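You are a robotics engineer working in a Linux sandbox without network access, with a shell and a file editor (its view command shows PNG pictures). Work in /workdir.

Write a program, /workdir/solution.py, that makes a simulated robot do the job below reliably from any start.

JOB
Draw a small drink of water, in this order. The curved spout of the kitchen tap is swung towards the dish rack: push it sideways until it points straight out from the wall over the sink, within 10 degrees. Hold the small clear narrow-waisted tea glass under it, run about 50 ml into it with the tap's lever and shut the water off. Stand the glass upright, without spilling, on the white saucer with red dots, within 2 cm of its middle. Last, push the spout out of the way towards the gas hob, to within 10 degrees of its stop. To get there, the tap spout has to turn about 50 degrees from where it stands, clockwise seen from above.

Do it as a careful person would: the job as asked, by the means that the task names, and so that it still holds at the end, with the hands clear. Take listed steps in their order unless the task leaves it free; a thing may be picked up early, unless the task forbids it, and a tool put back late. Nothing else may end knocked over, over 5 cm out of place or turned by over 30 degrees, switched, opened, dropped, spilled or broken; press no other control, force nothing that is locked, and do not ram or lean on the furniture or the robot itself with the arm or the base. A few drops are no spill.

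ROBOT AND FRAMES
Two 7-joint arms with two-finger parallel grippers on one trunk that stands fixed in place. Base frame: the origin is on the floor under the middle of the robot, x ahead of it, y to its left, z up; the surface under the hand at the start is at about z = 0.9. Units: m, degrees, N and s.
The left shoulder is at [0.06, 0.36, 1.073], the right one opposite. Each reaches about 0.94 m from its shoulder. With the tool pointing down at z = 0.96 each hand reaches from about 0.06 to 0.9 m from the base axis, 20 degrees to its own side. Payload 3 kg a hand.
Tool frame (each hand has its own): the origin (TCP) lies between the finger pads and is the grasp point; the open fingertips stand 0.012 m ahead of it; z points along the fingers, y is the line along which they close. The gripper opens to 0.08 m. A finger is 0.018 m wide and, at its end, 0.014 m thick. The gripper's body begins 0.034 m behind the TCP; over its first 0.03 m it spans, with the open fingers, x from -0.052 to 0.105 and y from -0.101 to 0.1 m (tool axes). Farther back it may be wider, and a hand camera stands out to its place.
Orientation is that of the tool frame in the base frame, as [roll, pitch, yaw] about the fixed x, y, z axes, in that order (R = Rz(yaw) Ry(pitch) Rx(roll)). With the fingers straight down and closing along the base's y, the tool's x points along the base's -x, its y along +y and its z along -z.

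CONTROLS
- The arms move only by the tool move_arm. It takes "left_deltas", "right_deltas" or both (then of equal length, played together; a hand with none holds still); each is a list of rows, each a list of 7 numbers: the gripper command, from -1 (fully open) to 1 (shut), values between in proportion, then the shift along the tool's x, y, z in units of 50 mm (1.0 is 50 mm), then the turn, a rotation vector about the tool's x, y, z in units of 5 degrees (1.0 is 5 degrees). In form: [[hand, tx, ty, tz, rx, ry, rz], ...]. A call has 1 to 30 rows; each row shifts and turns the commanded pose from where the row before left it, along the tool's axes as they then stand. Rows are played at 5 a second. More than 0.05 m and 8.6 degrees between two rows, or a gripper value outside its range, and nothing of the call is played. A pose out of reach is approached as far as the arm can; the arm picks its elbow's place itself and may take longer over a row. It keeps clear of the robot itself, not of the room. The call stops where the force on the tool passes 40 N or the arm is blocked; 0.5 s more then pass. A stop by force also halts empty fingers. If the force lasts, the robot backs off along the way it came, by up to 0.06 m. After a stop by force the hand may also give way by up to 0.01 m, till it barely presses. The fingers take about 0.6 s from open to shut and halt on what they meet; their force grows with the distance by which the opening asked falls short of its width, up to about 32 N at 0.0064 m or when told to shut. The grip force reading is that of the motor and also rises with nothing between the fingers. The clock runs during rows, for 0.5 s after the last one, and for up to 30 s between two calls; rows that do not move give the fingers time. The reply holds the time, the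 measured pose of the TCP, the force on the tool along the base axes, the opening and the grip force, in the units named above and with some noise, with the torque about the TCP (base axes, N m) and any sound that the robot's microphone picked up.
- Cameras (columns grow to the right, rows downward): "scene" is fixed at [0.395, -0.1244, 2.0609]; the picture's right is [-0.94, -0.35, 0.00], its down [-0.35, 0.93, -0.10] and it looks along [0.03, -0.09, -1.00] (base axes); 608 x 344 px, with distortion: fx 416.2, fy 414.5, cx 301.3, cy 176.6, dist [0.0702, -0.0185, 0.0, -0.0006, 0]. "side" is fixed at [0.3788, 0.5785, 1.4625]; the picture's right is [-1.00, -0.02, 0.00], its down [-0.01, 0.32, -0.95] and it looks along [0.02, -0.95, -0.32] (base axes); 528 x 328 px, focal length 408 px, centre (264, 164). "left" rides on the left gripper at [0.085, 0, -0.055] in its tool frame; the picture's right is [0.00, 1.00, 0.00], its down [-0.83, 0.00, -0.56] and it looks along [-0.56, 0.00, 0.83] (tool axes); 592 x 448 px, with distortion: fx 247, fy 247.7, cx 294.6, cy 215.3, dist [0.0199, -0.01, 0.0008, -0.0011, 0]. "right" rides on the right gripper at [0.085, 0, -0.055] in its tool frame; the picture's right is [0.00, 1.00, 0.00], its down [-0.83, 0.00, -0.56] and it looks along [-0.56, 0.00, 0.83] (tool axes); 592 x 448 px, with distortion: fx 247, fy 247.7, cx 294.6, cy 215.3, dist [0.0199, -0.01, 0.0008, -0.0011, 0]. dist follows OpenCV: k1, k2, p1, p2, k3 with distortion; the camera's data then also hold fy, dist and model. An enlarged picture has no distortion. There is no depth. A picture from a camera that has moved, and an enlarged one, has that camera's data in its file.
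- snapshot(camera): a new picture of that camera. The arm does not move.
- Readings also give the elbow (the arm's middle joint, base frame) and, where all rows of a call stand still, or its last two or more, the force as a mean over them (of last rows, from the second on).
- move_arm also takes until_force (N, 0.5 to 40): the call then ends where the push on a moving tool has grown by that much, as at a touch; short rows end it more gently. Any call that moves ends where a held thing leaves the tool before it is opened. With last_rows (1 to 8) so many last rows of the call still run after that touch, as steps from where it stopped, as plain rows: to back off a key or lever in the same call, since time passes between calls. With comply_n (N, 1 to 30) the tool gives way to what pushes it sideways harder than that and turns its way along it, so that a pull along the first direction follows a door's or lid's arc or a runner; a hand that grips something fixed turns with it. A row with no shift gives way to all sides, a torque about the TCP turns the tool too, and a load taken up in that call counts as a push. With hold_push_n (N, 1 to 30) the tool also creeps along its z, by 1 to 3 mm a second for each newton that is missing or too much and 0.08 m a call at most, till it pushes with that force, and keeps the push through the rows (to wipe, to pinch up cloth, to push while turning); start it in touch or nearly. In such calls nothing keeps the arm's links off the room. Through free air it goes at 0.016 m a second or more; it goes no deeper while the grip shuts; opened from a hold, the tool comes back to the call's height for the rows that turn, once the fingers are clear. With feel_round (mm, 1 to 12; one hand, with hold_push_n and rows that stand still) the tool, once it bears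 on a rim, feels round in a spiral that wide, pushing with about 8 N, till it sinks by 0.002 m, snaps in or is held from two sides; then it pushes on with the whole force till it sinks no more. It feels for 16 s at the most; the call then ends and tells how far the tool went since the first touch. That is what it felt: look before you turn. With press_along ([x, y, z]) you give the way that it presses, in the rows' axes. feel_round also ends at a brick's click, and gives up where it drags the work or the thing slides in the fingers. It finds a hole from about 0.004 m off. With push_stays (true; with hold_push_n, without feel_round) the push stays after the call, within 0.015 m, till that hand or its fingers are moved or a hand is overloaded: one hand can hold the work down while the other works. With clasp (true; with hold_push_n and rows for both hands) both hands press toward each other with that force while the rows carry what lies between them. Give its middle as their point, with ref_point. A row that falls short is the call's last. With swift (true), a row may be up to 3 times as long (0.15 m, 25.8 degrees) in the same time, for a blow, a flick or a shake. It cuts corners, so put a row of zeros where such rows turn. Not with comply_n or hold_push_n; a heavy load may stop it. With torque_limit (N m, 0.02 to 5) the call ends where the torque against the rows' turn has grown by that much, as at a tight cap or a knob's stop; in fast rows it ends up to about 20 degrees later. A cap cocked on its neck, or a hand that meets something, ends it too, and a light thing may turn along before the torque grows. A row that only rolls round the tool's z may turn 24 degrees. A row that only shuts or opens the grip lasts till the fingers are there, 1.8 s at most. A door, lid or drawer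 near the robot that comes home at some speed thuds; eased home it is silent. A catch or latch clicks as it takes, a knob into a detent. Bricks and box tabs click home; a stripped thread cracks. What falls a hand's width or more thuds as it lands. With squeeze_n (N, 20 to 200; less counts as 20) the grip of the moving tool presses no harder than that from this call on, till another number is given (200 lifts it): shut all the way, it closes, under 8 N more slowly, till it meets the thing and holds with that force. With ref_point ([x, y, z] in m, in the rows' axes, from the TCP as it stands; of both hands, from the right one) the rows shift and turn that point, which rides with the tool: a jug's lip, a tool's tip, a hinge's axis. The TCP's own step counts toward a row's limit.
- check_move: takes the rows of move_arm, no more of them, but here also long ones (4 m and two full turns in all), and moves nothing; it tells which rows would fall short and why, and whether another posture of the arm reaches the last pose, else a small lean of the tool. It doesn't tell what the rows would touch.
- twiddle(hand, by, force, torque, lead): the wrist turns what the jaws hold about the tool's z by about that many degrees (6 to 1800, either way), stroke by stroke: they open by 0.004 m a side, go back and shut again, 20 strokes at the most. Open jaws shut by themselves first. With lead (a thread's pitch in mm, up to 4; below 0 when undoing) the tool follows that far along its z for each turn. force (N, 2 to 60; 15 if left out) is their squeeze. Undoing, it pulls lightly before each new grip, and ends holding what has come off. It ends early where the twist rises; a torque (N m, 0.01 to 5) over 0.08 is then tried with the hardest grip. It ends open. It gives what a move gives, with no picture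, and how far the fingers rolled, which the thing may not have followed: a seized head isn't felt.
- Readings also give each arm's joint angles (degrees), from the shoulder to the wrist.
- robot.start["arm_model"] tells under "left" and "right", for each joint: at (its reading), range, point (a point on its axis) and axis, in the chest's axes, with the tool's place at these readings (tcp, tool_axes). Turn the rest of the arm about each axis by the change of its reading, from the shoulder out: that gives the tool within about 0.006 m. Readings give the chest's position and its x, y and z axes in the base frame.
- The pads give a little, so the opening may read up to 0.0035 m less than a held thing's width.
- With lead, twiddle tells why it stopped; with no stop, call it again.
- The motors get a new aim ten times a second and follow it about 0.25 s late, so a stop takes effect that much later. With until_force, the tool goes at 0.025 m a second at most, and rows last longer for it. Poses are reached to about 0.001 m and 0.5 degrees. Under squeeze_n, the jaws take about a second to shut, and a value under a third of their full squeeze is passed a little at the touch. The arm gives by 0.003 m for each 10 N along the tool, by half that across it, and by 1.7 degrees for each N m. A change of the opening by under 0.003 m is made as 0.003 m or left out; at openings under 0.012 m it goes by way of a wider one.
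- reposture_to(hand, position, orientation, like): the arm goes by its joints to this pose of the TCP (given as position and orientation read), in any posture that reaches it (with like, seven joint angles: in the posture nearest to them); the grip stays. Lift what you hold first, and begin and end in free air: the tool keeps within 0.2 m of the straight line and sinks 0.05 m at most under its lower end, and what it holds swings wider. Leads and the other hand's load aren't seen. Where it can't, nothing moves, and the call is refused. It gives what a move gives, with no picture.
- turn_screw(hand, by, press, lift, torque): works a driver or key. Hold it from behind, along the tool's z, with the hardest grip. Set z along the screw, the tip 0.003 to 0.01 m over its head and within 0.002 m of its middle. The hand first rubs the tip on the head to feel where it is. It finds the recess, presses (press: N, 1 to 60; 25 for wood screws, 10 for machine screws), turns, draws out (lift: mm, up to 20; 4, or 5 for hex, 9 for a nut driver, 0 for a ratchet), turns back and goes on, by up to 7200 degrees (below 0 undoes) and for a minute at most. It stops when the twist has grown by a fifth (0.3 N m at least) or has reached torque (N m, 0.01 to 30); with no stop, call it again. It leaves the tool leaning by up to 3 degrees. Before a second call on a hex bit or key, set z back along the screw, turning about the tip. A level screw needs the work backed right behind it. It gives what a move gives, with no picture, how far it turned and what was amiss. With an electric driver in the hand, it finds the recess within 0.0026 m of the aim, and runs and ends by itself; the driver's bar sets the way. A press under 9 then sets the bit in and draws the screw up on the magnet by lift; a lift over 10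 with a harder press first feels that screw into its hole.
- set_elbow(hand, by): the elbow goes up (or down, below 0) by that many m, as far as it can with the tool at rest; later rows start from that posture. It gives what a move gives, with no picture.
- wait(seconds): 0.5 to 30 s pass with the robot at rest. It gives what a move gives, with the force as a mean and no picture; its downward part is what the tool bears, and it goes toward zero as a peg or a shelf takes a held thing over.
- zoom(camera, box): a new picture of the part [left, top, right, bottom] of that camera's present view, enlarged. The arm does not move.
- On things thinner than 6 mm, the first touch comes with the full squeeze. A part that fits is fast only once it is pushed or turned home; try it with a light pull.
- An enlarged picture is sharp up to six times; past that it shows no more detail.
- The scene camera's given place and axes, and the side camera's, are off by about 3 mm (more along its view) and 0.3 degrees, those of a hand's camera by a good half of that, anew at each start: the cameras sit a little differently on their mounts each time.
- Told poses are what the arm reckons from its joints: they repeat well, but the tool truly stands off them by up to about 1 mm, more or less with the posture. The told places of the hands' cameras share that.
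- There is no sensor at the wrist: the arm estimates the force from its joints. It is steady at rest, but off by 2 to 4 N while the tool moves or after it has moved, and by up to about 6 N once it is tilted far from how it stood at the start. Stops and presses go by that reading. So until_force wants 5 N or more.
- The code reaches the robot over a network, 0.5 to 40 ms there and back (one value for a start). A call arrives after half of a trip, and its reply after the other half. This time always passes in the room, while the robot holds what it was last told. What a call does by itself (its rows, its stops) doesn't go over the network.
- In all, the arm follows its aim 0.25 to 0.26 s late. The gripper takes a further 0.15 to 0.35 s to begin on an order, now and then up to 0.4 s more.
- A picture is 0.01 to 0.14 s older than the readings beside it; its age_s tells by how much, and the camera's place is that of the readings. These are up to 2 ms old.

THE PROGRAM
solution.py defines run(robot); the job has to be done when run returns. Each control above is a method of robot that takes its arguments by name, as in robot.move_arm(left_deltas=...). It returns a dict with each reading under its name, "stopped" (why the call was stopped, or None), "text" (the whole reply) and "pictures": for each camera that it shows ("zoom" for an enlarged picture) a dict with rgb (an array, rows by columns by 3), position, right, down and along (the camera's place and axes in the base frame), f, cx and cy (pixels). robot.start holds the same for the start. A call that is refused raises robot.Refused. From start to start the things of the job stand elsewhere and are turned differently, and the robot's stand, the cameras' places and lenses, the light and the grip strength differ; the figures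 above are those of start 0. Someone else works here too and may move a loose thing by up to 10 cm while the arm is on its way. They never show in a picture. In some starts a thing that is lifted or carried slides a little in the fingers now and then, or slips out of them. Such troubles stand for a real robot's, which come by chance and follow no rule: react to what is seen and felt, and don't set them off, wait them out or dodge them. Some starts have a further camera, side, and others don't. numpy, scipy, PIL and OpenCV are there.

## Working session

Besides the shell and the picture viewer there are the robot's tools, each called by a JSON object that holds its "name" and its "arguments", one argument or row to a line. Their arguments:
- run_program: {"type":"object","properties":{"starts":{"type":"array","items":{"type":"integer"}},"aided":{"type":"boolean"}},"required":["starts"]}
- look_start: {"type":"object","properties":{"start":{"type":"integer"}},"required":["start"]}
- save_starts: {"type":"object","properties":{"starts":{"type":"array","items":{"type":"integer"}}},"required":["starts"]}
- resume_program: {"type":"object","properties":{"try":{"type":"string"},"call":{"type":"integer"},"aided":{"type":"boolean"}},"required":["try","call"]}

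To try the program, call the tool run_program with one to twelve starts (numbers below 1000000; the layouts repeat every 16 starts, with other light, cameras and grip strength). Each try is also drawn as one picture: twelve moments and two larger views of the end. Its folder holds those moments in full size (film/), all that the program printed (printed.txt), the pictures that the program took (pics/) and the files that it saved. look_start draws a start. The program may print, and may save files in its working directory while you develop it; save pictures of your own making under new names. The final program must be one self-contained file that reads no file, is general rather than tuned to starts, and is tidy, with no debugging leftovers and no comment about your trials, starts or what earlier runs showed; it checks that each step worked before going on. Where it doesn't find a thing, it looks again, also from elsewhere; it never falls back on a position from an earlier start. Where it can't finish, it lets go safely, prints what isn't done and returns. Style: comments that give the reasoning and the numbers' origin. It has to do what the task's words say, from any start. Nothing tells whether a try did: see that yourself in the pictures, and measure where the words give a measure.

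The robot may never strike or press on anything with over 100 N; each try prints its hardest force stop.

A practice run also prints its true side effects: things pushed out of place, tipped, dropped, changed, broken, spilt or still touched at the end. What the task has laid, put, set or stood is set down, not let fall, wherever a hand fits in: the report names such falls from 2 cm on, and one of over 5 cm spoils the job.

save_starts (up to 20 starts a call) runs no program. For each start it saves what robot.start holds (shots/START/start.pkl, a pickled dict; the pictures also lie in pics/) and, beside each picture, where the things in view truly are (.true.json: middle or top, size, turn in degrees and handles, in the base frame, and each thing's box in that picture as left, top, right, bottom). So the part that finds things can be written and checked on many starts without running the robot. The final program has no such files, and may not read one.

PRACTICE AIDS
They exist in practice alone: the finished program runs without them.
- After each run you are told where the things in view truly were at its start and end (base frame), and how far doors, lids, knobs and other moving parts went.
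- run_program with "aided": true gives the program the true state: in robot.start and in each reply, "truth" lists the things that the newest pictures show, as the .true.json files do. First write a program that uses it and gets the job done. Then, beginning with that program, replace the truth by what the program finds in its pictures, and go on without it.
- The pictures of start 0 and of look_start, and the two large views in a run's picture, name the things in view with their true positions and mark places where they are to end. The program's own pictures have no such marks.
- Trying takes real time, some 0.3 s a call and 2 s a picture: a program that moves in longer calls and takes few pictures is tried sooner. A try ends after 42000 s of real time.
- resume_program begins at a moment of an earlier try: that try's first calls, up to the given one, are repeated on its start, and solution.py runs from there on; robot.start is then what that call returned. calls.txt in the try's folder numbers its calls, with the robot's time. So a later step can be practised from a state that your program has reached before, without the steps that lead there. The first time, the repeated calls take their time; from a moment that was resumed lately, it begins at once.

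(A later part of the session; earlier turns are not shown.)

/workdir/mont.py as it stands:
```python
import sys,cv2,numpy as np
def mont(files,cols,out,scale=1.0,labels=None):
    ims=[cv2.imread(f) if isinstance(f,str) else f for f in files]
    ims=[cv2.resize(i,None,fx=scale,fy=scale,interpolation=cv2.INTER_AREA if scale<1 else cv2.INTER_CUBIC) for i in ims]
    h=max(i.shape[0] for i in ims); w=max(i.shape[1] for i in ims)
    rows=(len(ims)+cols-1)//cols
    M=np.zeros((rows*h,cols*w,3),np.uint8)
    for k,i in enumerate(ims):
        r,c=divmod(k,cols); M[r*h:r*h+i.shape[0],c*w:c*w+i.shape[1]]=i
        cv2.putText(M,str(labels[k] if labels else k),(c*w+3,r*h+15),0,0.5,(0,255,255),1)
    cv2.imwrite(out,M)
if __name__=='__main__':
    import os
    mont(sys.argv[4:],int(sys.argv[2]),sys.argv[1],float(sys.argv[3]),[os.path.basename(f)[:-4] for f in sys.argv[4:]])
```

View /workdir/v/m_right.png

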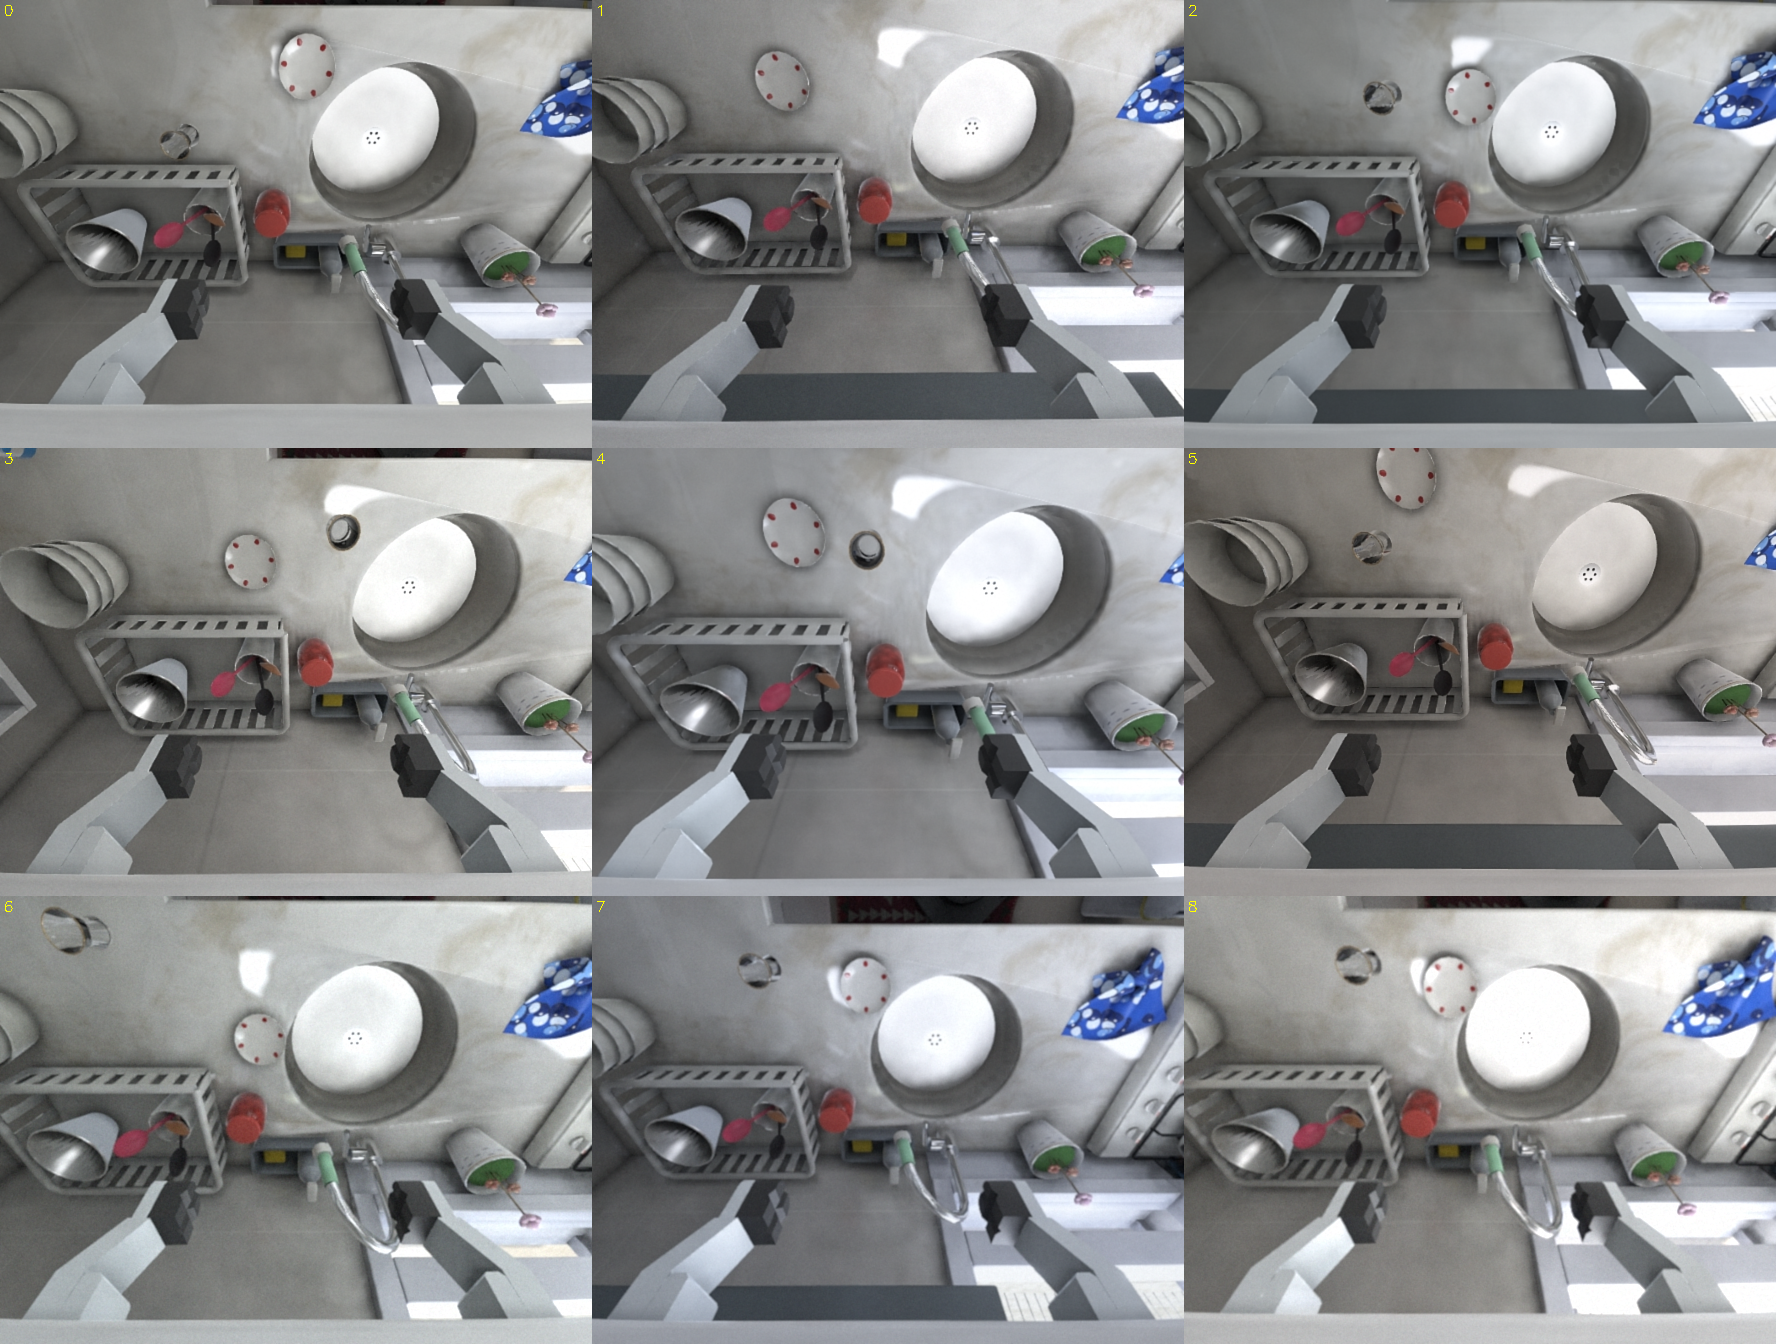

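View /workdir/v/m_side.png

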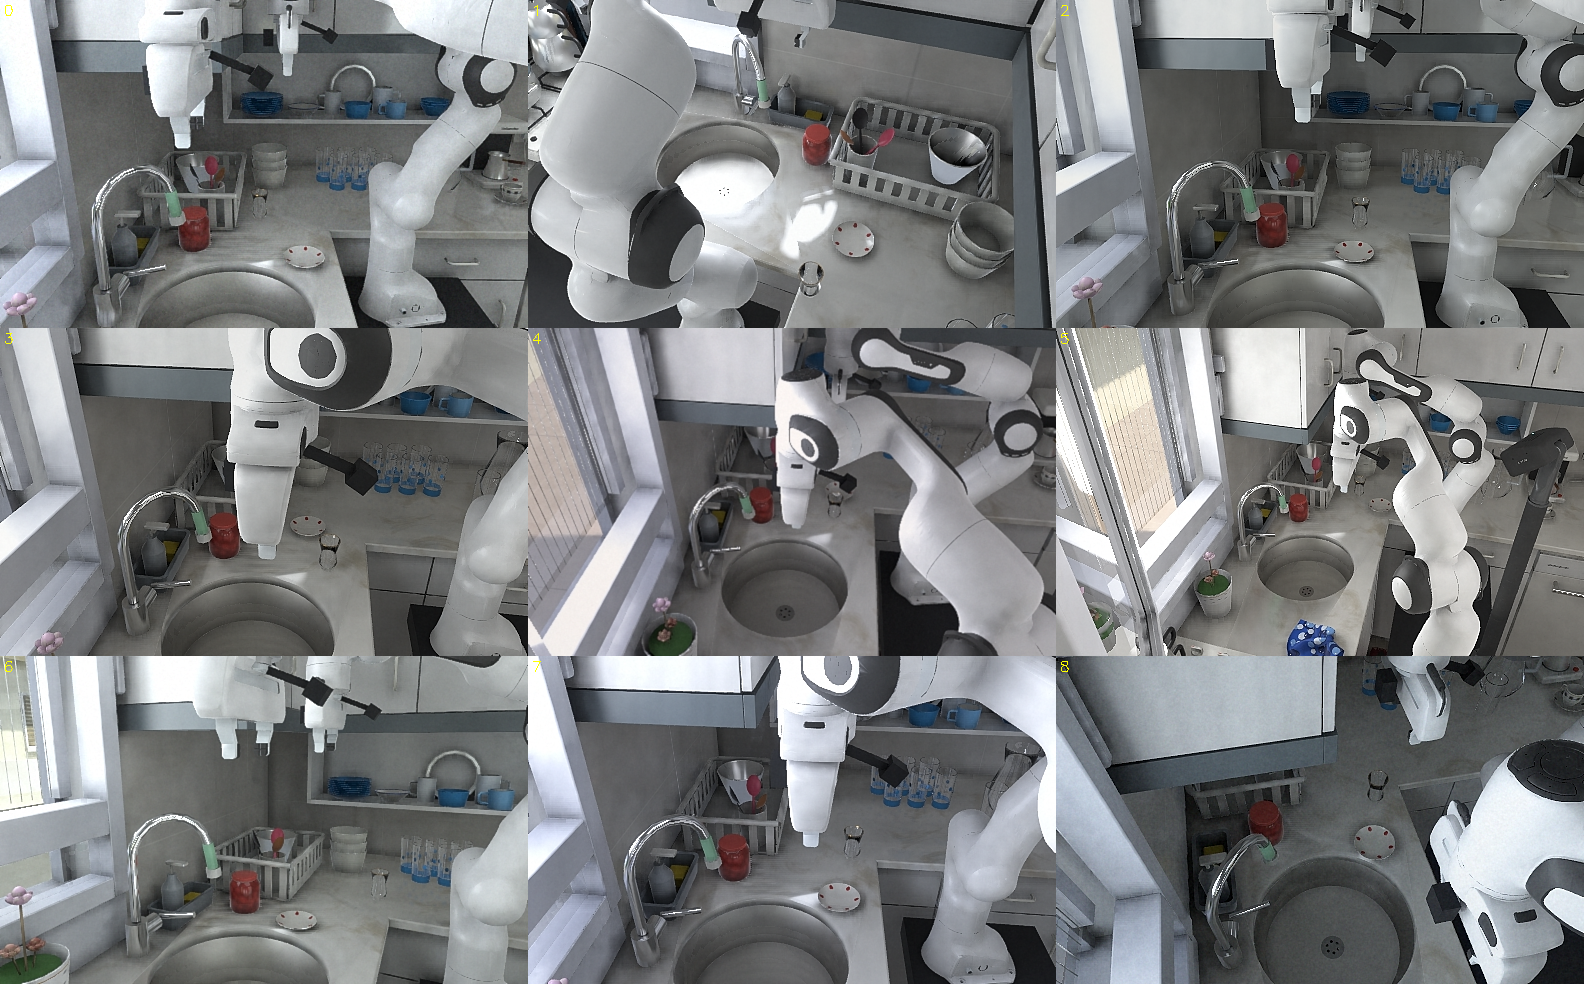

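View /workdir/v/m_scene.png

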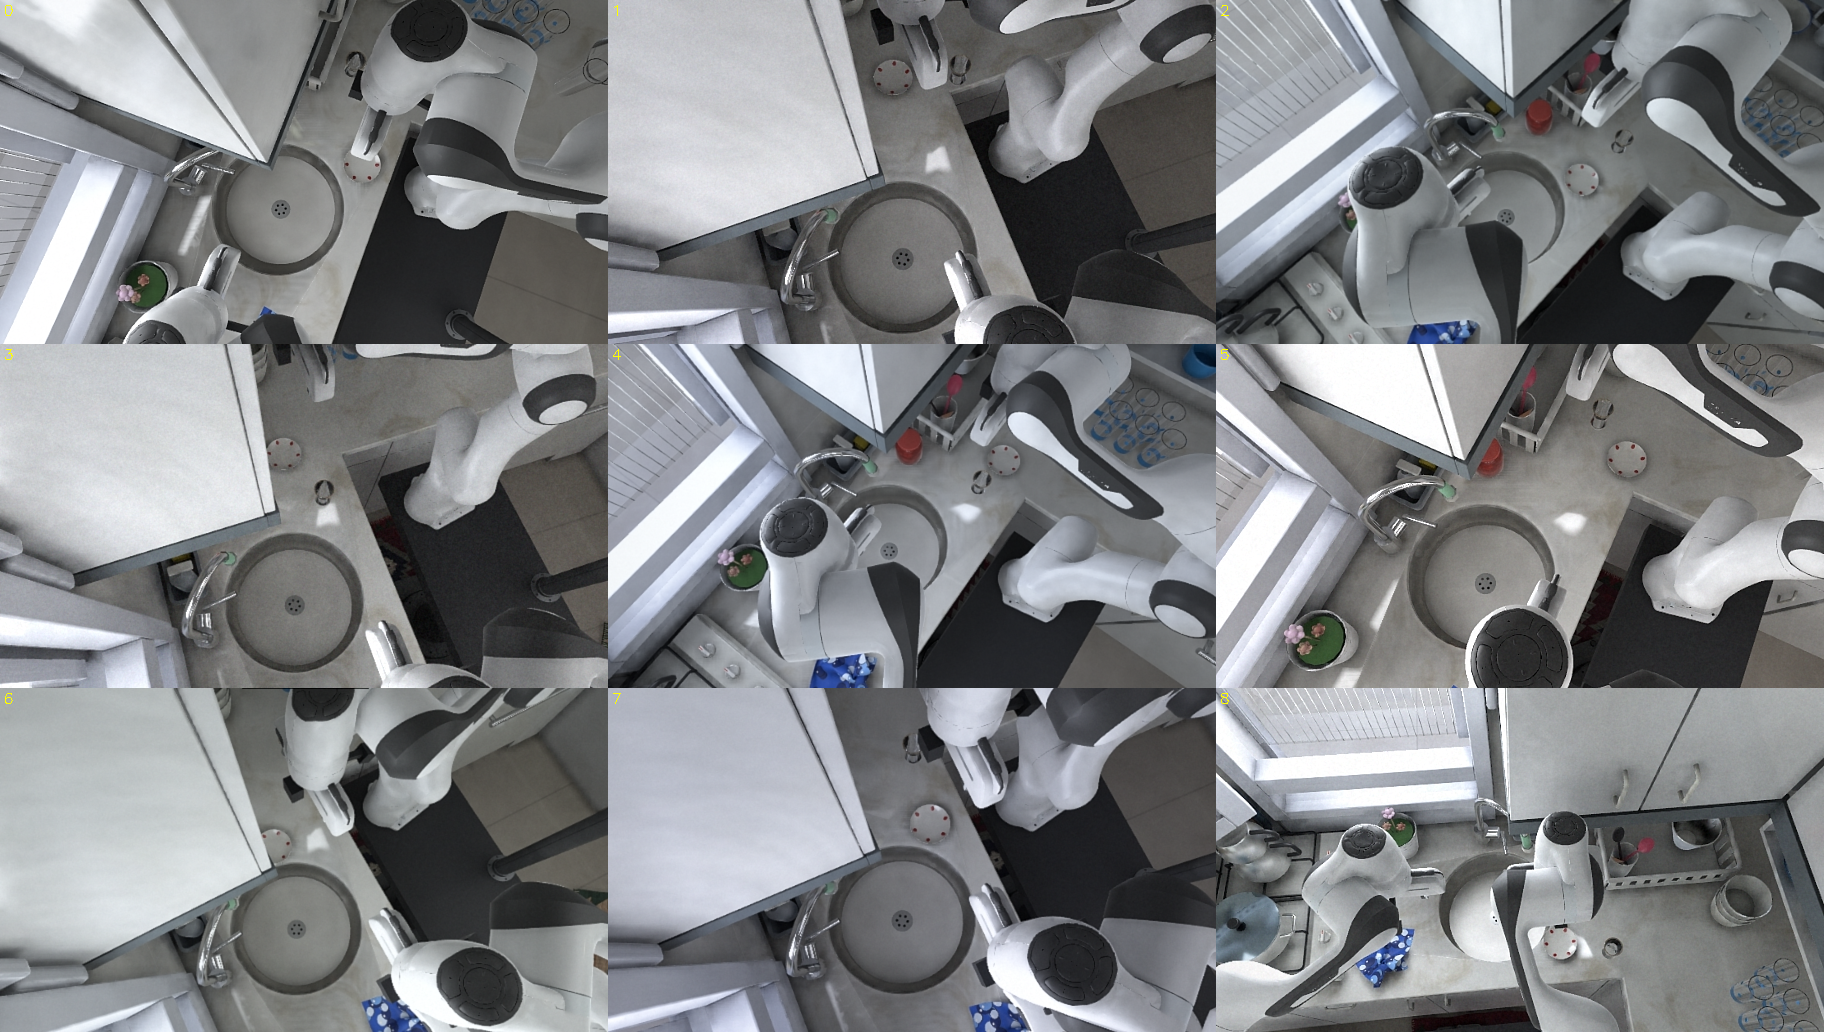

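```bash
cd /workdir; cat > solution.py <<'E'
import numpy as np
def run(robot):
    print(robot.start.get('truth'))
    print([a for a in dir(robot) if not a.startswith('_')])
    r=robot.zoom(camera='side', box=[80,150,200,300])
    print(r['text']); print({k:(v if k!='rgb' else v.shape) for k,v in r['pictures']['zoom'].items()})
    robot.zoom(camera='side', box=[85,250,175,310])
    robot.zoom(camera='left', box=[150,165,250,240])
    robot.zoom(camera='left', box=[40,160,240,320])
    robot.zoom(camera='right', box=[130,105,230,180])
    robot.zoom(camera='right', box=[258,28,358,103])
    robot.zoom(camera='right', box=[320,210,420,285])
    robot.zoom(camera='side', box=[220,175,308,230])
    r=robot.zoom(camera='scene', box=[150,140,250,200])
    r=robot.wait(seconds=0.5)
    print(r)
E
```

```text
(no output)
```

{"name": "run_program", "arguments": {
  "starts": [0],
  "aided": true
}}

```text
start 0: the program ran to its end; ended at 1 s after 10 calls; force stops 0; side effects: none; picture: runs/002_start0/film.png
truly, at the start (base frame, m): tap spout middle [0.638, -0.173, 1.117], turned to 50.0 degrees (shut -35.0, open 50.0); tea glass middle [0.407, -0.568, 0.943], turned 173.0 degrees; tea saucer middle [0.288, -0.326, 0.908], turned -161.0 degrees; glass wall cupboard door middle [0.478, -0.321, 1.754], turned to 0.0 degrees (shut 0.0, open 92.0); serving spoon middle [0.53, -0.521, 1.005], turned 119.0 degrees; silk posy in foam middle [0.69, 0.16, 1.026], turned -90.0 degrees; lace pot middle [0.69, 0.158, 0.963], turned -90.0 degrees
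truly, at the end (base frame, m): tap spout middle [0.638, -0.173, 1.117], turned to 50.0 degrees (shut -35.0, open 50.0); tea glass middle [0.407, -0.568, 0.943], turned 173.0 degrees; tea saucer middle [0.288, -0.326, 0.908], turned -161.0 degrees; glass wall cupboard door middle [0.478, -0.321, 1.754], turned to 0.0 degrees (shut 0.0, open 92.0); serving spoon middle [0.53, -0.521, 1.005], turned 119.0 degrees; silk posy in foam middle [0.69, 0.16, 1.026], turned -90.0 degrees; lace pot middle [0.69, 0.158, 0.963], turned -90.0 degrees
truly, parts that move: tap spout turns from -35 (shut) to 50 (open) degrees: 50 at the start, 50 to 50 on the way, 50 at the end; glass wall cupboard door turns from 0 (shut) to 92 (open) degrees: 0 at the start, 0 to 0 on the way, 0 at the end
35.5]\nleft_elbow: [0.116, 0.319, 1.3919]\nright_position: [0.3414, -0.345, 1.3783]\nright_orientation: [-180.0, 0.0, 180.0]\nright_ft_force: [-0.1, 0.1, 0.2]\nright_mean force: [0.0, 0.01, 0.01]\nright_ft_torque: [-0.01, -0.01, 0.0]\nright_grip_width: 0.0799\nright_finger_force: 0.0\nright_joint angles: [1.4, -39.0, 0.8, 108.0, 0.6, 111.1, 2.3]\nright_elbow: [-0.075, -0.3619, 1.3699]\nchest position: [0.0001, 0.0001, 1.0731]\nchest axes: [[1.0, 0.0, 0.0], [0.0, 1.0, 0.0], [0.0, 0.0, 1.0]]', 't': 1.4, 'left_position': [0.4822, 0.0575, 1.3376], 'left_orientation': [180.0, 0.0, -180.0], 'left_ft_force': [-0.2, 0.0, 0.0], 'left_mean force': [-0.04, -0.01, 0.08], 'left_ft_torque': [0.01, -0.02, 0.02], 'left_grip_width': 0.0799, 'left_finger_force': 0.0, 'left_joint angles': [30.7, -2.4, 4.8, 81.7, 0.2, 100.7, 35.5], 'left_elbow': [0.116, 0.319, 1.3919], 'right_position': [0.3414, -0.345, 1.3783], 'right_orientation': [-180.0, 0.0, 180.0], 'right_ft_force': [-0.1, 0.1, 0.2], 'right_mean force': [0.0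, 0.01, 0.01], 'right_ft_torque': [-0.01, -0.01, 0.0], 'right_grip_width': 0.0799, 'right_finger_force': 0.0, 'right_joint angles': [1.4, -39.0, 0.8, 108.0, 0.6, 111.1, 2.3], 'right_elbow': [-0.075, -0.3619, 1.3699], 'chest position': [0.0001, 0.0001, 1.0731], 'chest axes': [[1.0, 0.0, 0.0], [0.0, 1.0, 0.0], [0.0, 0.0, 1.0]], 'truth': [{'name': 'tap spout', 'centre': [0.638, -0.173, 1.117], 'handles': [[0.645, -0.165, 1.2]], 'moves': 'turns', 'axis': [0.0, 0.0, 1.0], 'pivot': [0.7, -0.1, 0.9], 'now': 50.0, 'shut_open': [-35.0, 50.0]}, {'name': 'tea glass', 'centre': [0.407, -0.568, 0.943], 'size': [0.051, 0.053, 0.087], 'yaw': 173.0, 'tilt': 0, 'foot_top_z': [0.9, 0.987]}, {'name': 'tea saucer', 'centre': [0.288, -0.326, 0.908], 'size': [0.099, 0.101, 0.016], 'yaw': -161.0, 'tilt': 0, 'foot_top_z': [0.9, 0.916]}, {'name': 'glass wall cupboard door', 'centre': [0.478, -0.321, 1.754], 'handles': [[0.442, -0.395, 1.555]], 'moves': 'turns', 'axis': [0.0, 0.0, -1.0], 'pivot': [0.47, -0.184, 0.0], 'now': 0.0, 'shut_open': [0.0, 92.0]}, {'name': 'serving spoon', 'centre': [0.53, -0.521, 1.005], 'size': [0.198, 0.042, 0.009], 'yaw': 119.0, 'tilt': 64, 'foot_top_z': [0.912, 1.098]}, {'name': 'silk posy in foam', 'centre': [0.69, 0.16, 1.026], 'size': [0.1, 0.1, 0.244], 'yaw': -90.0, 'tilt': 0, 'foot_top_z': [0.904, 1.148]}, {'name': 'lace pot', 'centre': [0.69, 0.158, 0.963], 'size': [0.12, 0.122, 0.125], 'yaw': -90.0, 'tilt': 0, 'foot_top_z': [0.9, 1.025]}], 'pictures': {}}
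```

```bash
cd /workdir; ls runs/002_start0 runs/002_start0/*/; head -c 3500 runs/002_start0/printed.txt | tail -c 2200; cat runs/002_start0/calls.txt; cat runs/002_start0/pics/001*.json; python3 mont.py v/a.png 3 0.8 runs/002_start0/pics/*zoom*.png; file runs/002_start0/pics/*.png
```

```text
runs/002_start0:
calls.txt
film
film.png
pics
printed.txt
solution.py

runs/002_start0/film/:
00_0s.png
01_0s.png
02_0s.png
03_0s.png
04_0s.png
05_0s.png
06_1s.png
07_1s.png
08_1s.png
09_1s.png
10_1s.png
11_1s.png

runs/002_start0/pics/:
000_left.json
000_left.png
000_right.json
000_right.png
000_scene.json
000_scene.png
000_side.json
000_side.png
001_zoom.json
001_zoom.png
002_zoom.json
002_zoom.png
003_zoom.json
003_zoom.png
004_zoom.json
004_zoom.png
005_zoom.json
005_zoom.png
006_zoom.json
006_zoom.png
007_zoom.json
007_zoom.png
008_zoom.json
008_zoom.png
009_zoom.json
009_zoom.png
': array([-0.0066,  0.3219, -0.9468]), 'along': array([ 0.0195, -0.9466, -0.322 ]), 'f': 891.9, 'cx': 535.1, 'cy': 30.6, 'age_s': 0.102, 'rgb': (328, 528, 3)}
{'stopped': None, 'text': 't: 1.4\nleft_position: [0.4822, 0.0575, 1.3376]\nleft_orientation: [180.0, 0.0, -180.0]\nleft_ft_force: [-0.2, 0.0, 0.0]\nleft_mean force: [-0.04, -0.01, 0.08]\nleft_ft_torque: [0.01, -0.02, 0.02]\nleft_grip_width: 0.0799\nleft_finger_force: 0.0\nleft_joint angles: [30.7, -2.4, 4.8, 81.7, 0.2, 100.7, 35.5]\nleft_elbow: [0.116, 0.319, 1.3919]\nright_position: [0.3414, -0.345, 1.3783]\nright_orientation: [-180.0, 0.0, 180.0]\nright_ft_force: [-0.1, 0.1, 0.2]\nright_mean force: [0.0, 0.01, 0.01]\nright_ft_torque: [-0.01, -0.01, 0.0]\nright_grip_width: 0.0799\nright_finger_force: 0.0\nright_joint angles: [1.4, -39.0, 0.8, 108.0, 0.6, 111.1, 2.3]\nright_elbow: [-0.075, -0.3619, 1.3699]\nchest position: [0.0001, 0.0001, 1.0731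]\nchest axes: [[1.0, 0.0, 0.0], [0.0, 1.0, 0.0], [0.0, 0.0, 1.0]]', 't': 1.4, 'left_position': [0.4822, 0.0575, 1.3376], 'left_orientation': [180.0, 0.0, -180.0], 'left_ft_force': [-0.2, 0.0, 0.0], 'left_mean force': [-0.04, -0.01, 0.08], 'left_ft_torque': [0.01, -0.02, 0.02], 'left_grip_width': 0.0799, 'left_finger_force': 0.0, 'left_joint angles': [30.7, -2.4, 4.8, 81.7, 0.2, 100.7, 35.5], 'left_elbow': [0.116, 0.319, 1.3919], 'right_position': [0.3414, -0.345, 1.3783], 'right_orientation': [-180.0, 0.0, 180.0], 'right_ft_force': [-0.1, 0.1, 0.2], 'right_mean force': [0.0, 0.01, 0.01], 'right_ft_torque': [-0.01, -0.01, 0.0], 'right_grip_width': 0.0799, 'right_finger_force': 0.0, 'right_joint angles': [1.4, -39.0, 0.8, 108.0, 0.6, 111.1, 2.3], 'right_elbow': [-0.075, -0.3619, 1.3699], 'chest position': [0.0001, 0.0001, 1.0731], 'chest axes': [[1.0, 0.0, 0.0], [0.0, 1.0, 0.0], [0.0, 0.0, 1.0]], 'truth': [{'name': 'tap spout', 'centre': [0.638, -0.173, 1.117], 'handles': [[0.645, -0.165, 1.2]], 'moves': 'turns', 'axis': [0.0, 0.0, 1.0], 'pivot': [0.7, -0.1, 0.9], 'now': 50.0, 'shut_open': [-35.0, 50.0]}, {'name': 'tea glass', 'centre': [0.407, -0.568, 0.943], 'size': [0.051, 0.053, 0.087], 'yaw': 173.0, 'tilt': 0, 'foot_top_z': [0.9, 0.987]}, {'name': 'tea saucer'1 0.0 s zoom
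2 0.1 s zoom
3 0.1 s zoom
4 0.2 s zoom
5 0.2 s zoom
6 0.3 s zoom
7 0.3 s zoom
8 0.4 s zoom
9 0.4 s zoom
10 1.4 s wait
{"position": [0.3788, 0.5785, 1.4625], "right": [-0.9998, -0.0206, 0.0], "down": [-0.0066, 0.3219, -0.9468], "along": [0.0195, -0.9466, -0.322], "f": 891.9, "cx": 535.1, "cy": 30.6, "age_s": 0.102}bash: file: command not found
```

View /workdir/v/a.png

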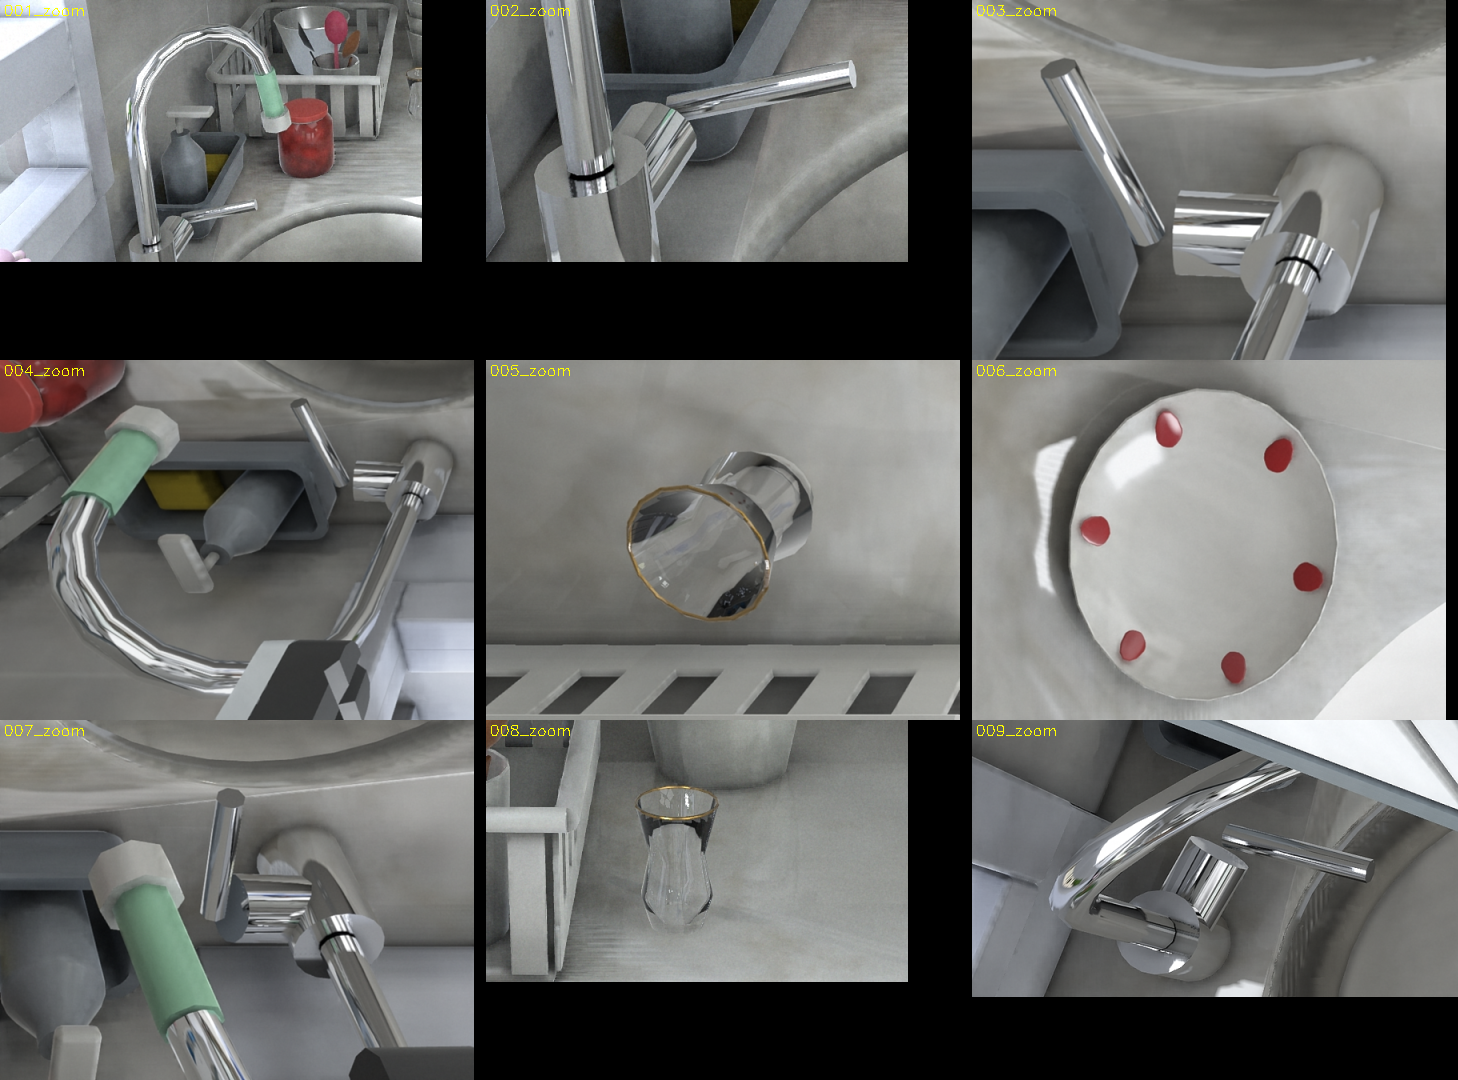

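```bash
cd /workdir; cat > dev.py <<'E'
import json,cv2,numpy as np,pickle,glob
np.set_printoptions(precision=4,suppress=True,linewidth=150)
def load(path):
    path=path.replace('.png','').replace('.json','')
    p=json.load(open(path+'.json'))
    p={k:(np.array(v,float) if isinstance(v,list) else v) for k,v in p.items()}
    p['rgb']=cv2.imread(path+'.png')[:,:,::-1].copy()
    return p
def K(p): return np.array([[p['f'],0,p['cx']],[0,p.get('fy',p['f']),p['cy']],[0,0,1.]])
def Rm(p): return np.array([p['right'],p['down'],p['along']])
def ray(p,uv):
    uv=np.array(uv,float).reshape(-1,1,2)
    n=cv2.undistortPoints(uv,K(p),np.array(p.get('dist',np.zeros(5)),float)).reshape(-1,2)
    d=np.c_[n,np.ones(len(n))]@Rm(p)
    return np.squeeze(d/np.linalg.norm(d,axis=1,keepdims=True))
def proj(p,X):
    X=(np.array(X,float).reshape(-1,3)-p['position'])@Rm(p).T
    uv,_=cv2.projectPoints(X,np.zeros(3),np.zeros(3),K(p),np.array(p.get('dist',np.zeros(5)),float))
    return np.squeeze(uv)
def tri(obs):
    A=np.zeros((3,3));b=np.zeros(3)
    for p,uv in obs:
        d=ray(p,uv);M=np.eye(3)-np.outer(d,d);A+=M;b+=M@p['position']
    X=np.linalg.solve(A,b)
    res=[np.linalg.norm(np.cross(X-p['position'],ray(p,uv)))*1000 for p,uv in obs]
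    return X,np.round(res,1)
def onz(p,uv,z):
    d=ray(p,uv); return p['position']+d*((z-p['position'][2])/d[...,2])[...,None]
E
python3 -c "
from dev import *
Z={i:load(f'runs/002_start0/pics/00{i}_zoom') for i in range(1,10)}
print([z['rgb'].shape for z in Z.values()])
def m(i,x,y):
    r,c=divmod(i-1,3); return (Z[i],((x-c*486)/.8,(y-r*360)/.8))
print('tip',tri([m(2,853,74),m(3,1059,68),m(7,231,798),m(9,1371,870)]))
print('root',tri([m(2,668,107),m(3,1150,238),m(7,214,915),m(9,1226,835)]))
print('black ring',tri([m(2,591,170),m(3,1297,275),m(7,338,945),m(9,1165,936)]))
print('hub end',tri([m(3,1173,232),m(7,232,906),m(9,1218,852)]))
print('green top',tri([m(1,264,73),m(4,90,500),m(7,192,1022)]))
print('green bottom',tri([m(1,274,115),m(4,137,440),m(7,138,895)]))
print('white end',tri([m(1,278,127),m(4,146,428),m(7,130,868)]))
print('rim',tri([m(5,698,552),m(8,678,802)]))
print(onz(*m(5,698,552),.987))
for d in [(1168,428),(1278,455),(1308,577),(1233,667),(1131,645),(1094,530)]: print(onz(*m(6,*d),.915))
"
```

```text
[(328, 528, 3), (328, 528, 3), (450, 592, 3), (450, 592, 3), (450, 592, 3), (450, 592, 3), (450, 592, 3), (328, 528, 3), (346, 608, 3)]
tip (array([ 0.6011, -0.1727,  0.973 ]), array([3.7, 3. , 1. , 2. ]))
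root (array([ 0.6902, -0.1631,  0.9592]), array([3.8, 3.4, 1. , 2.7]))
black ring (array([ 0.7001, -0.0969,  0.9712]), array([4.2, 3.3, 1.2, 4.6]))
hub end (array([ 0.6876, -0.1533,  0.9567]), array([3.2, 2.2, 4. ]))
green top (array([ 0.5925, -0.2284,  1.1247]), array([4.5, 4.9, 1.6]))
green bottom (array([ 0.5862, -0.2384,  1.0625]), array([5. , 4.5, 2.8]))
white end (array([ 0.5838, -0.2398,  1.0471]), array([4.5, 5.3, 2.7]))
rim (array([ 0.4113, -0.5666,  0.9809]), array([3.6, 3.6]))
[ 0.4055 -0.5626  0.987 ]
[ 0.2509 -0.3363  0.915 ]
[ 0.2591 -0.2959  0.915 ]
[ 0.298  -0.2819  0.915 ]
[ 0.3293 -0.3094  0.915 ]
[ 0.3214 -0.3502  0.915 ]
[ 0.2825 -0.3639  0.915 ]
```

```bash
cd /workdir; cat > lib0.py <<'E'
import numpy as np, cv2
from scipy.spatial.transform import Rotation as Rot
np.set_printoptions(precision=4,suppress=True,linewidth=170)
def unit(v): v=np.asarray(v,float); return v/np.linalg.norm(v)
def tool(heading,down,roll=0):
    """z: heading from +x toward +y, down from the level; camera on top"""
    return (Rot.from_euler('z',heading,degrees=True)*Rot.from_euler('y',down-90,degrees=True)*Rot.from_matrix(np.diag([-1.,1,-1]))*Rot.from_euler('z',roll,degrees=True)).as_matrix()
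class Bot:
    def __init__(s,robot):
        s.r=robot; s.last=robot.start; s.g={'left':-1,'right':-1}
        for h in s.g: s.g[h]=1-2*min(0.08,s.last[h+'_grip_width'])/0.08
    def pose(s,h): return np.array(s.last[h+'_position']),Rot.from_euler('xyz',s.last[h+'_orientation'],degrees=True).as_matrix()
    def call(s,name,**k):
        r=getattr(s.r,name)(**k)
        if 'left_position' in r: s.last=r
        return r
    def rows(s,h,way,step=0.04,turn=7):
        p,R=s.pose(h); out=[]
        for q,Q in way:
            q=p if q is None else np.asarray(q,float); Q=R if Q is None else Q
            rv=Rot.from_matrix(R.T@Q).as_rotvec()
            n=int(max(1,np.ceil(np.linalg.norm(q-p)/step),np.ceil(np.degrees(np.linalg.norm(rv))/turn)))
            d=(q-p)/n
            for i in range(n):
                out.append([s.g[h],*(R.T@d/0.05),*(np.degrees(rv)/n/5)]); R=R@Rot.from_rotvec(rv/n).as_matrix()
            p=q
        return [[float(x) for x in r] for r in out]
    def go(s,h,way,step=0.04,turn=7,**k):
        rows=s.rows(h,way,step,turn)
        for i in range(0,len(rows),30):
            r=s.call('move_arm',**{h+'_deltas':rows[i:i+30]},**k)
            if r['stopped']: break
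        s.say(h,r); return r
    def say(s,h,r):
        print(r['t'],h,r[h+'_position'],r[h+'_orientation'],'F',r[h+'_ft_force'],r.get(h+'_mean force'),'T',r[h+'_ft_torque'],'w',r[h+'_grip_width'],r[h+'_finger_force'],'q',r[h+'_joint angles'],r['stopped'],list(r['pictures']), [l for l in r['text'].split('\n') if not l.startswith(('left_','right_','chest','t:'))])
    def grip(s,h,w,**k):
        s.g[h]=float(np.clip(1-2*w/0.08,-1,1))
        r=s.call('move_arm',**{h+'_deltas':[[s.g[h],0,0,0,0,0,0]]*2},**k); s.say(h,r); return r
    def truth(s,name):
        for t in s.last.get('truth',[]):
            if name in t['name']: return t
    def zoom(s,cam,X,size):
        p=s.call('snapshot',camera=cam)['pictures'][cam]
        c=np.array([p['right'],p['down'],p['along']])@(np.array(X)-p['position'])
        u,v=p['cx']+p['f']*c[0]/c[2],p['cy']+p['f']*c[1]/c[2]
        H,W=p['rgb'].shape[:2]; w=min(W,max(W/6,p['f']*size/c[2])); hh=w*H/W
        l=np.clip(u-w/2,0,W-w); t=np.clip(v-hh/2,0,H-hh)
        return s.call('zoom',camera=cam,box=[int(l),int(t),int(l+w),int(t+hh)])
E
cat > exp.py <<'E'
def run(robot):
    b=Bot(robot)
    P=np.array(b.truth('spout')['pivot']); P[2]=0
    def K(x,y,z): return P+[x,y,z]
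    def sl(a,r=0.176,z=1.09): a=np.radians(a); return K(-r*np.cos(a),-r*np.sin(a),z)
    b.go('left',[(K(-0.33,0.28,1.28),tool(-20,70))])
    b.go('right',[(K(-0.36,-0.2,1.2),tool(0,70)),(K(-0.25,-0.135,1.13),tool(10,30))])
    b.call('snapshot',camera='right'); print([t['name'] for t in b.last['truth']])
    b.call('snapshot',camera='side')
    b.go('right',[(sl(50),tool(10,30))],step=0.02)
    b.call('snapshot',camera='right'); print(b.last['truth'])
    for a in (40,30,20,10,0,-8):
        b.go('right',[(sl(a+5),None),(sl(a),None)],step=0.008)
        b.call('snapshot',camera='side'); print(b.truth('spout')['now'])
    b.call('snapshot',camera='right')
    b.go('right',[(sl(0),None),(K(-0.26,0,1.12),None),(K(-0.2,-0.1,1.06),tool(20,45))],step=0.02)
    b.zoom('right',K(-0.05,-0.06,0.96),0.16); print(b.last['truth'])
    b.go('right',[(K(-0.17,-0.17,1.07),tool(55,45))],step=0.02)
    b.zoom('right',K(-0.05,-0.06,0.96),0.16); print([t['name'] for t in b.last['truth']])
    b.call('snapshot',camera='side')
    b.call('snapshot',camera='scene')
    b.call('snapshot',camera='left')
E
cat lib0.py exp.py > solution.py
```

```text
(no output)
```

{"name": "run_program", "arguments": {
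  "starts": [0],
  "aided": true
}}

```text
start 0: the program ran to its end; ended at 21 s after 28 calls; force stops 1, the hardest at 46 N; side effects: none; picture: runs/003_start0/film.png
truly, at the start (base frame, m): tap spout middle [0.638, -0.173, 1.117], turned to 50.0 degrees (shut -35.0, open 50.0); tea glass middle [0.407, -0.568, 0.943], turned 173.0 degrees; tea saucer middle [0.288, -0.326, 0.908], turned -161.0 degrees; glass wall cupboard door middle [0.478, -0.321, 1.754], turned to 0.0 degrees (shut 0.0, open 92.0); serving spoon middle [0.53, -0.521, 1.005], turned 119.0 degrees; silk posy in foam middle [0.69, 0.16, 1.026], turned -90.0 degrees; lace pot middle [0.69, 0.158, 0.963], turned -90.0 degrees
truly, at the end (base frame, m): tap spout middle [0.604, -0.101, 1.117], turned to 0.6 degrees (shut -35.0, open 50.0); tea glass middle [0.407, -0.568, 0.943], turned 173.0 degrees; tea saucer middle [0.288, -0.326, 0.908], turned -161.0 degrees; soap pump middle [0.7, -0.255, 1.06], slid to -0.0 (shut 0.0, open 0.014); kitchen tap lever middle [0.644, -0.17, 0.967], turned to -0.0 degrees (shut 0.0, open 48.0); jar of pepper paste middle [0.58, -0.4, 0.95], turned -94.0 degrees; washing-up liquid dispenser middle [0.715, -0.255, 0.968], turned -90.0 degrees; sink caddy middle [0.715, -0.3, 0.927], turned -90.0 degrees; dish sponge middle [0.715, -0.345, 0.921]; cutlery cup middle [0.55, -0.535, 0.967], turned -90.0 degrees; front left hob knob middle [0.385, 0.375, 0.97], turned to 0.0 degrees (shut 0.0, open 160.0); blue dish cloth middle [0.324, 0.217, 0.916], its own corners [[0.237, 0.247, 0.901], [0.285, 0.147, 0.902], [0.404, 0.129, 0.901], [0.364, 0.329, 0.924]], 51% lying open; hob spark button middle [0.305, 0.375, 0.964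], slid to -0.0 (shut 0.0, open 0.003); back left hob knob middle [0.47, 0.375, 0.97], turned to 0.0 degrees (shut 0.0, open 160.0); front right hob knob middle [0.555, 0.375, 0.97], turned to 0.0 degrees (shut 0.0, open 160.0); dish rack middle [0.61, -0.67, 0.963], turned -90.0 degrees
truly, parts that move: tap spout turns from -35 (shut) to 50 (open) degrees: 50 at the start, 0.6 to 50 on the way, 0.6 at the end; glass wall cupboard door turns from 0 (shut) to 92 (open) degrees: 0 at the start, 0 to 0 on the way, 0 at the end; front left hob knob turns from 0 (shut) to 160 (open) degrees: 0 at the start, 0 to 0 on the way, 0 at the end; back left hob knob turns from 0 (shut) to 160 (open) degrees: 0 at the start, 0 to 0 on the way, 0 at the end; front right hob knob turns from 0 (shut) to 160 (open) degrees: 0 at the start, 0 to 0 on the way, 0 at the end; soap pump slides from 0 (shut) to 14 (open) mm: -0 at the start, -0 to -0 on the way, -0 at the end; kitchen tap lever turns from 0 (shut) to 48 (open) degrees: -0 at the start, -0 to -0 on the way, -0 at the end; hob spark button slides from 0 (shut) to 3 (open) mm: -0 at the start, -0 to -0 on the way, -0 at the end
epper paste', 'centre': [0.58, -0.4, 0.95], 'size': [0.084, 0.08, 0.1], 'yaw': -94.0, 'tilt': 0, 'foot_top_z': [0.9, 1.0]}, {'name': 'washing-up liquid dispenser', 'centre': [0.715, -0.255, 0.968], 'size': [0.056, 0.056, 0.125], 'yaw': -90.0, 'tilt': 0, 'foot_top_z': [0.906, 1.031]}, {'name': 'sink caddy', 'centre': [0.715, -0.3, 0.927], 'size': [0.2, 0.085, 0.055], 'yaw': -90.0, 'tilt': 0, 'foot_top_z': [0.9, 0.955]}, {'name': 'dish sponge', 'centre': [0.715, -0.345, 0.921], 'corners': [[0.738, -0.371, 0.915], [0.738, -0.319, 0.918], [0.692, -0.319, 0.915], [0.692, -0.371, 0.918]], 'top_z': 0.936},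 {'name': 'serving spoon', 'centre': [0.53, -0.521, 1.005], 'size': [0.198, 0.042, 0.009], 'yaw': 119.0, 'tilt': 64, 'foot_top_z': [0.912, 1.098]}, {'name': 'serving spoon', 'centre': [0.574, -0.524, 1.009], 'size': [0.198, 0.042, 0.009], 'yaw': 34.0, 'tilt': 67, 'foot_top_z': [0.915, 1.103]}, {'name': 'cutlery cup', 'centre': [0.55, -0.535, 0.967], 'size': [0.08, 0.08, 0.11], 'yaw': -90.0, 'tilt': 0, 'foot_top_z': [0.912, 1.022]}, {'name': 'front left hob knob', 'centre': [0.385, 0.375, 0.97], 'handles': [[0.385, 0.375, 0.978]], 'moves': 'turns', 'axis': [0.0, 0.0, -1.0], 'pivot': [0.385, 0.375, 0.96], 'now': 0.0, 'shut_open': [0.0, 160.0]}, {'name': 'blue dish cloth', 'centre': [0.324, 0.217, 0.916], 'corners': [[0.404, 0.129, 0.901], [0.364, 0.329, 0.924], [0.237, 0.247, 0.901], [0.285, 0.147, 0.902]], 'top_z': 0.953, 'own_corners': [[0.237, 0.247, 0.901], [0.285, 0.147, 0.902], [0.404, 0.129, 0.901], [0.364, 0.329, 0.924]], 'lies_open': 0.51}, {'name': 'serving spoon', 'centre': [0.552, -0.556, 1.003], 'size': [0.198, 0.042, 0.009], 'yaw': -82.0, 'tilt': 60, 'foot_top_z': [0.914, 1.093]}, {'name': 'back left hob knob', 'centre': [0.47, 0.375, 0.97], 'handles': [[0.47, 0.375, 0.978]], 'moves': 'turns', 'axis': [0.0, 0.0, -1.0], 'pivot': [0.47, 0.375, 0.96], 'now': 0.0, 'shut_open': [0.0, 160.0]}]
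21.2 right [0.5304, -0.2703, 1.0693] [179.9, 45.0, -125.0] F [-2.5, 0.3, 0.0] None T [-0.7, 0.18, -0.22] w 0.0799 0.0 q [-22.4, -21.9, 24.8, 147.4, 71.0, 45.9, -102.0] None [] ["right joints allow a turn about the tool's z of: [220.0, -110.0]", 'stops so far: 1, the hardest at 46 N']
['tap spout', 'tea glass', 'tea saucer', 'soap pump', 'kitchen tap lever', 'jar of pepper paste', 'washing-up liquid dispenser', 'sink caddy', 'serving spoon', 'dish sponge', 'serving spoon', 'cutlery cup', 'serving spoon', 'front left hob knob', 'blue dish cloth', 'back left hob knob']
```

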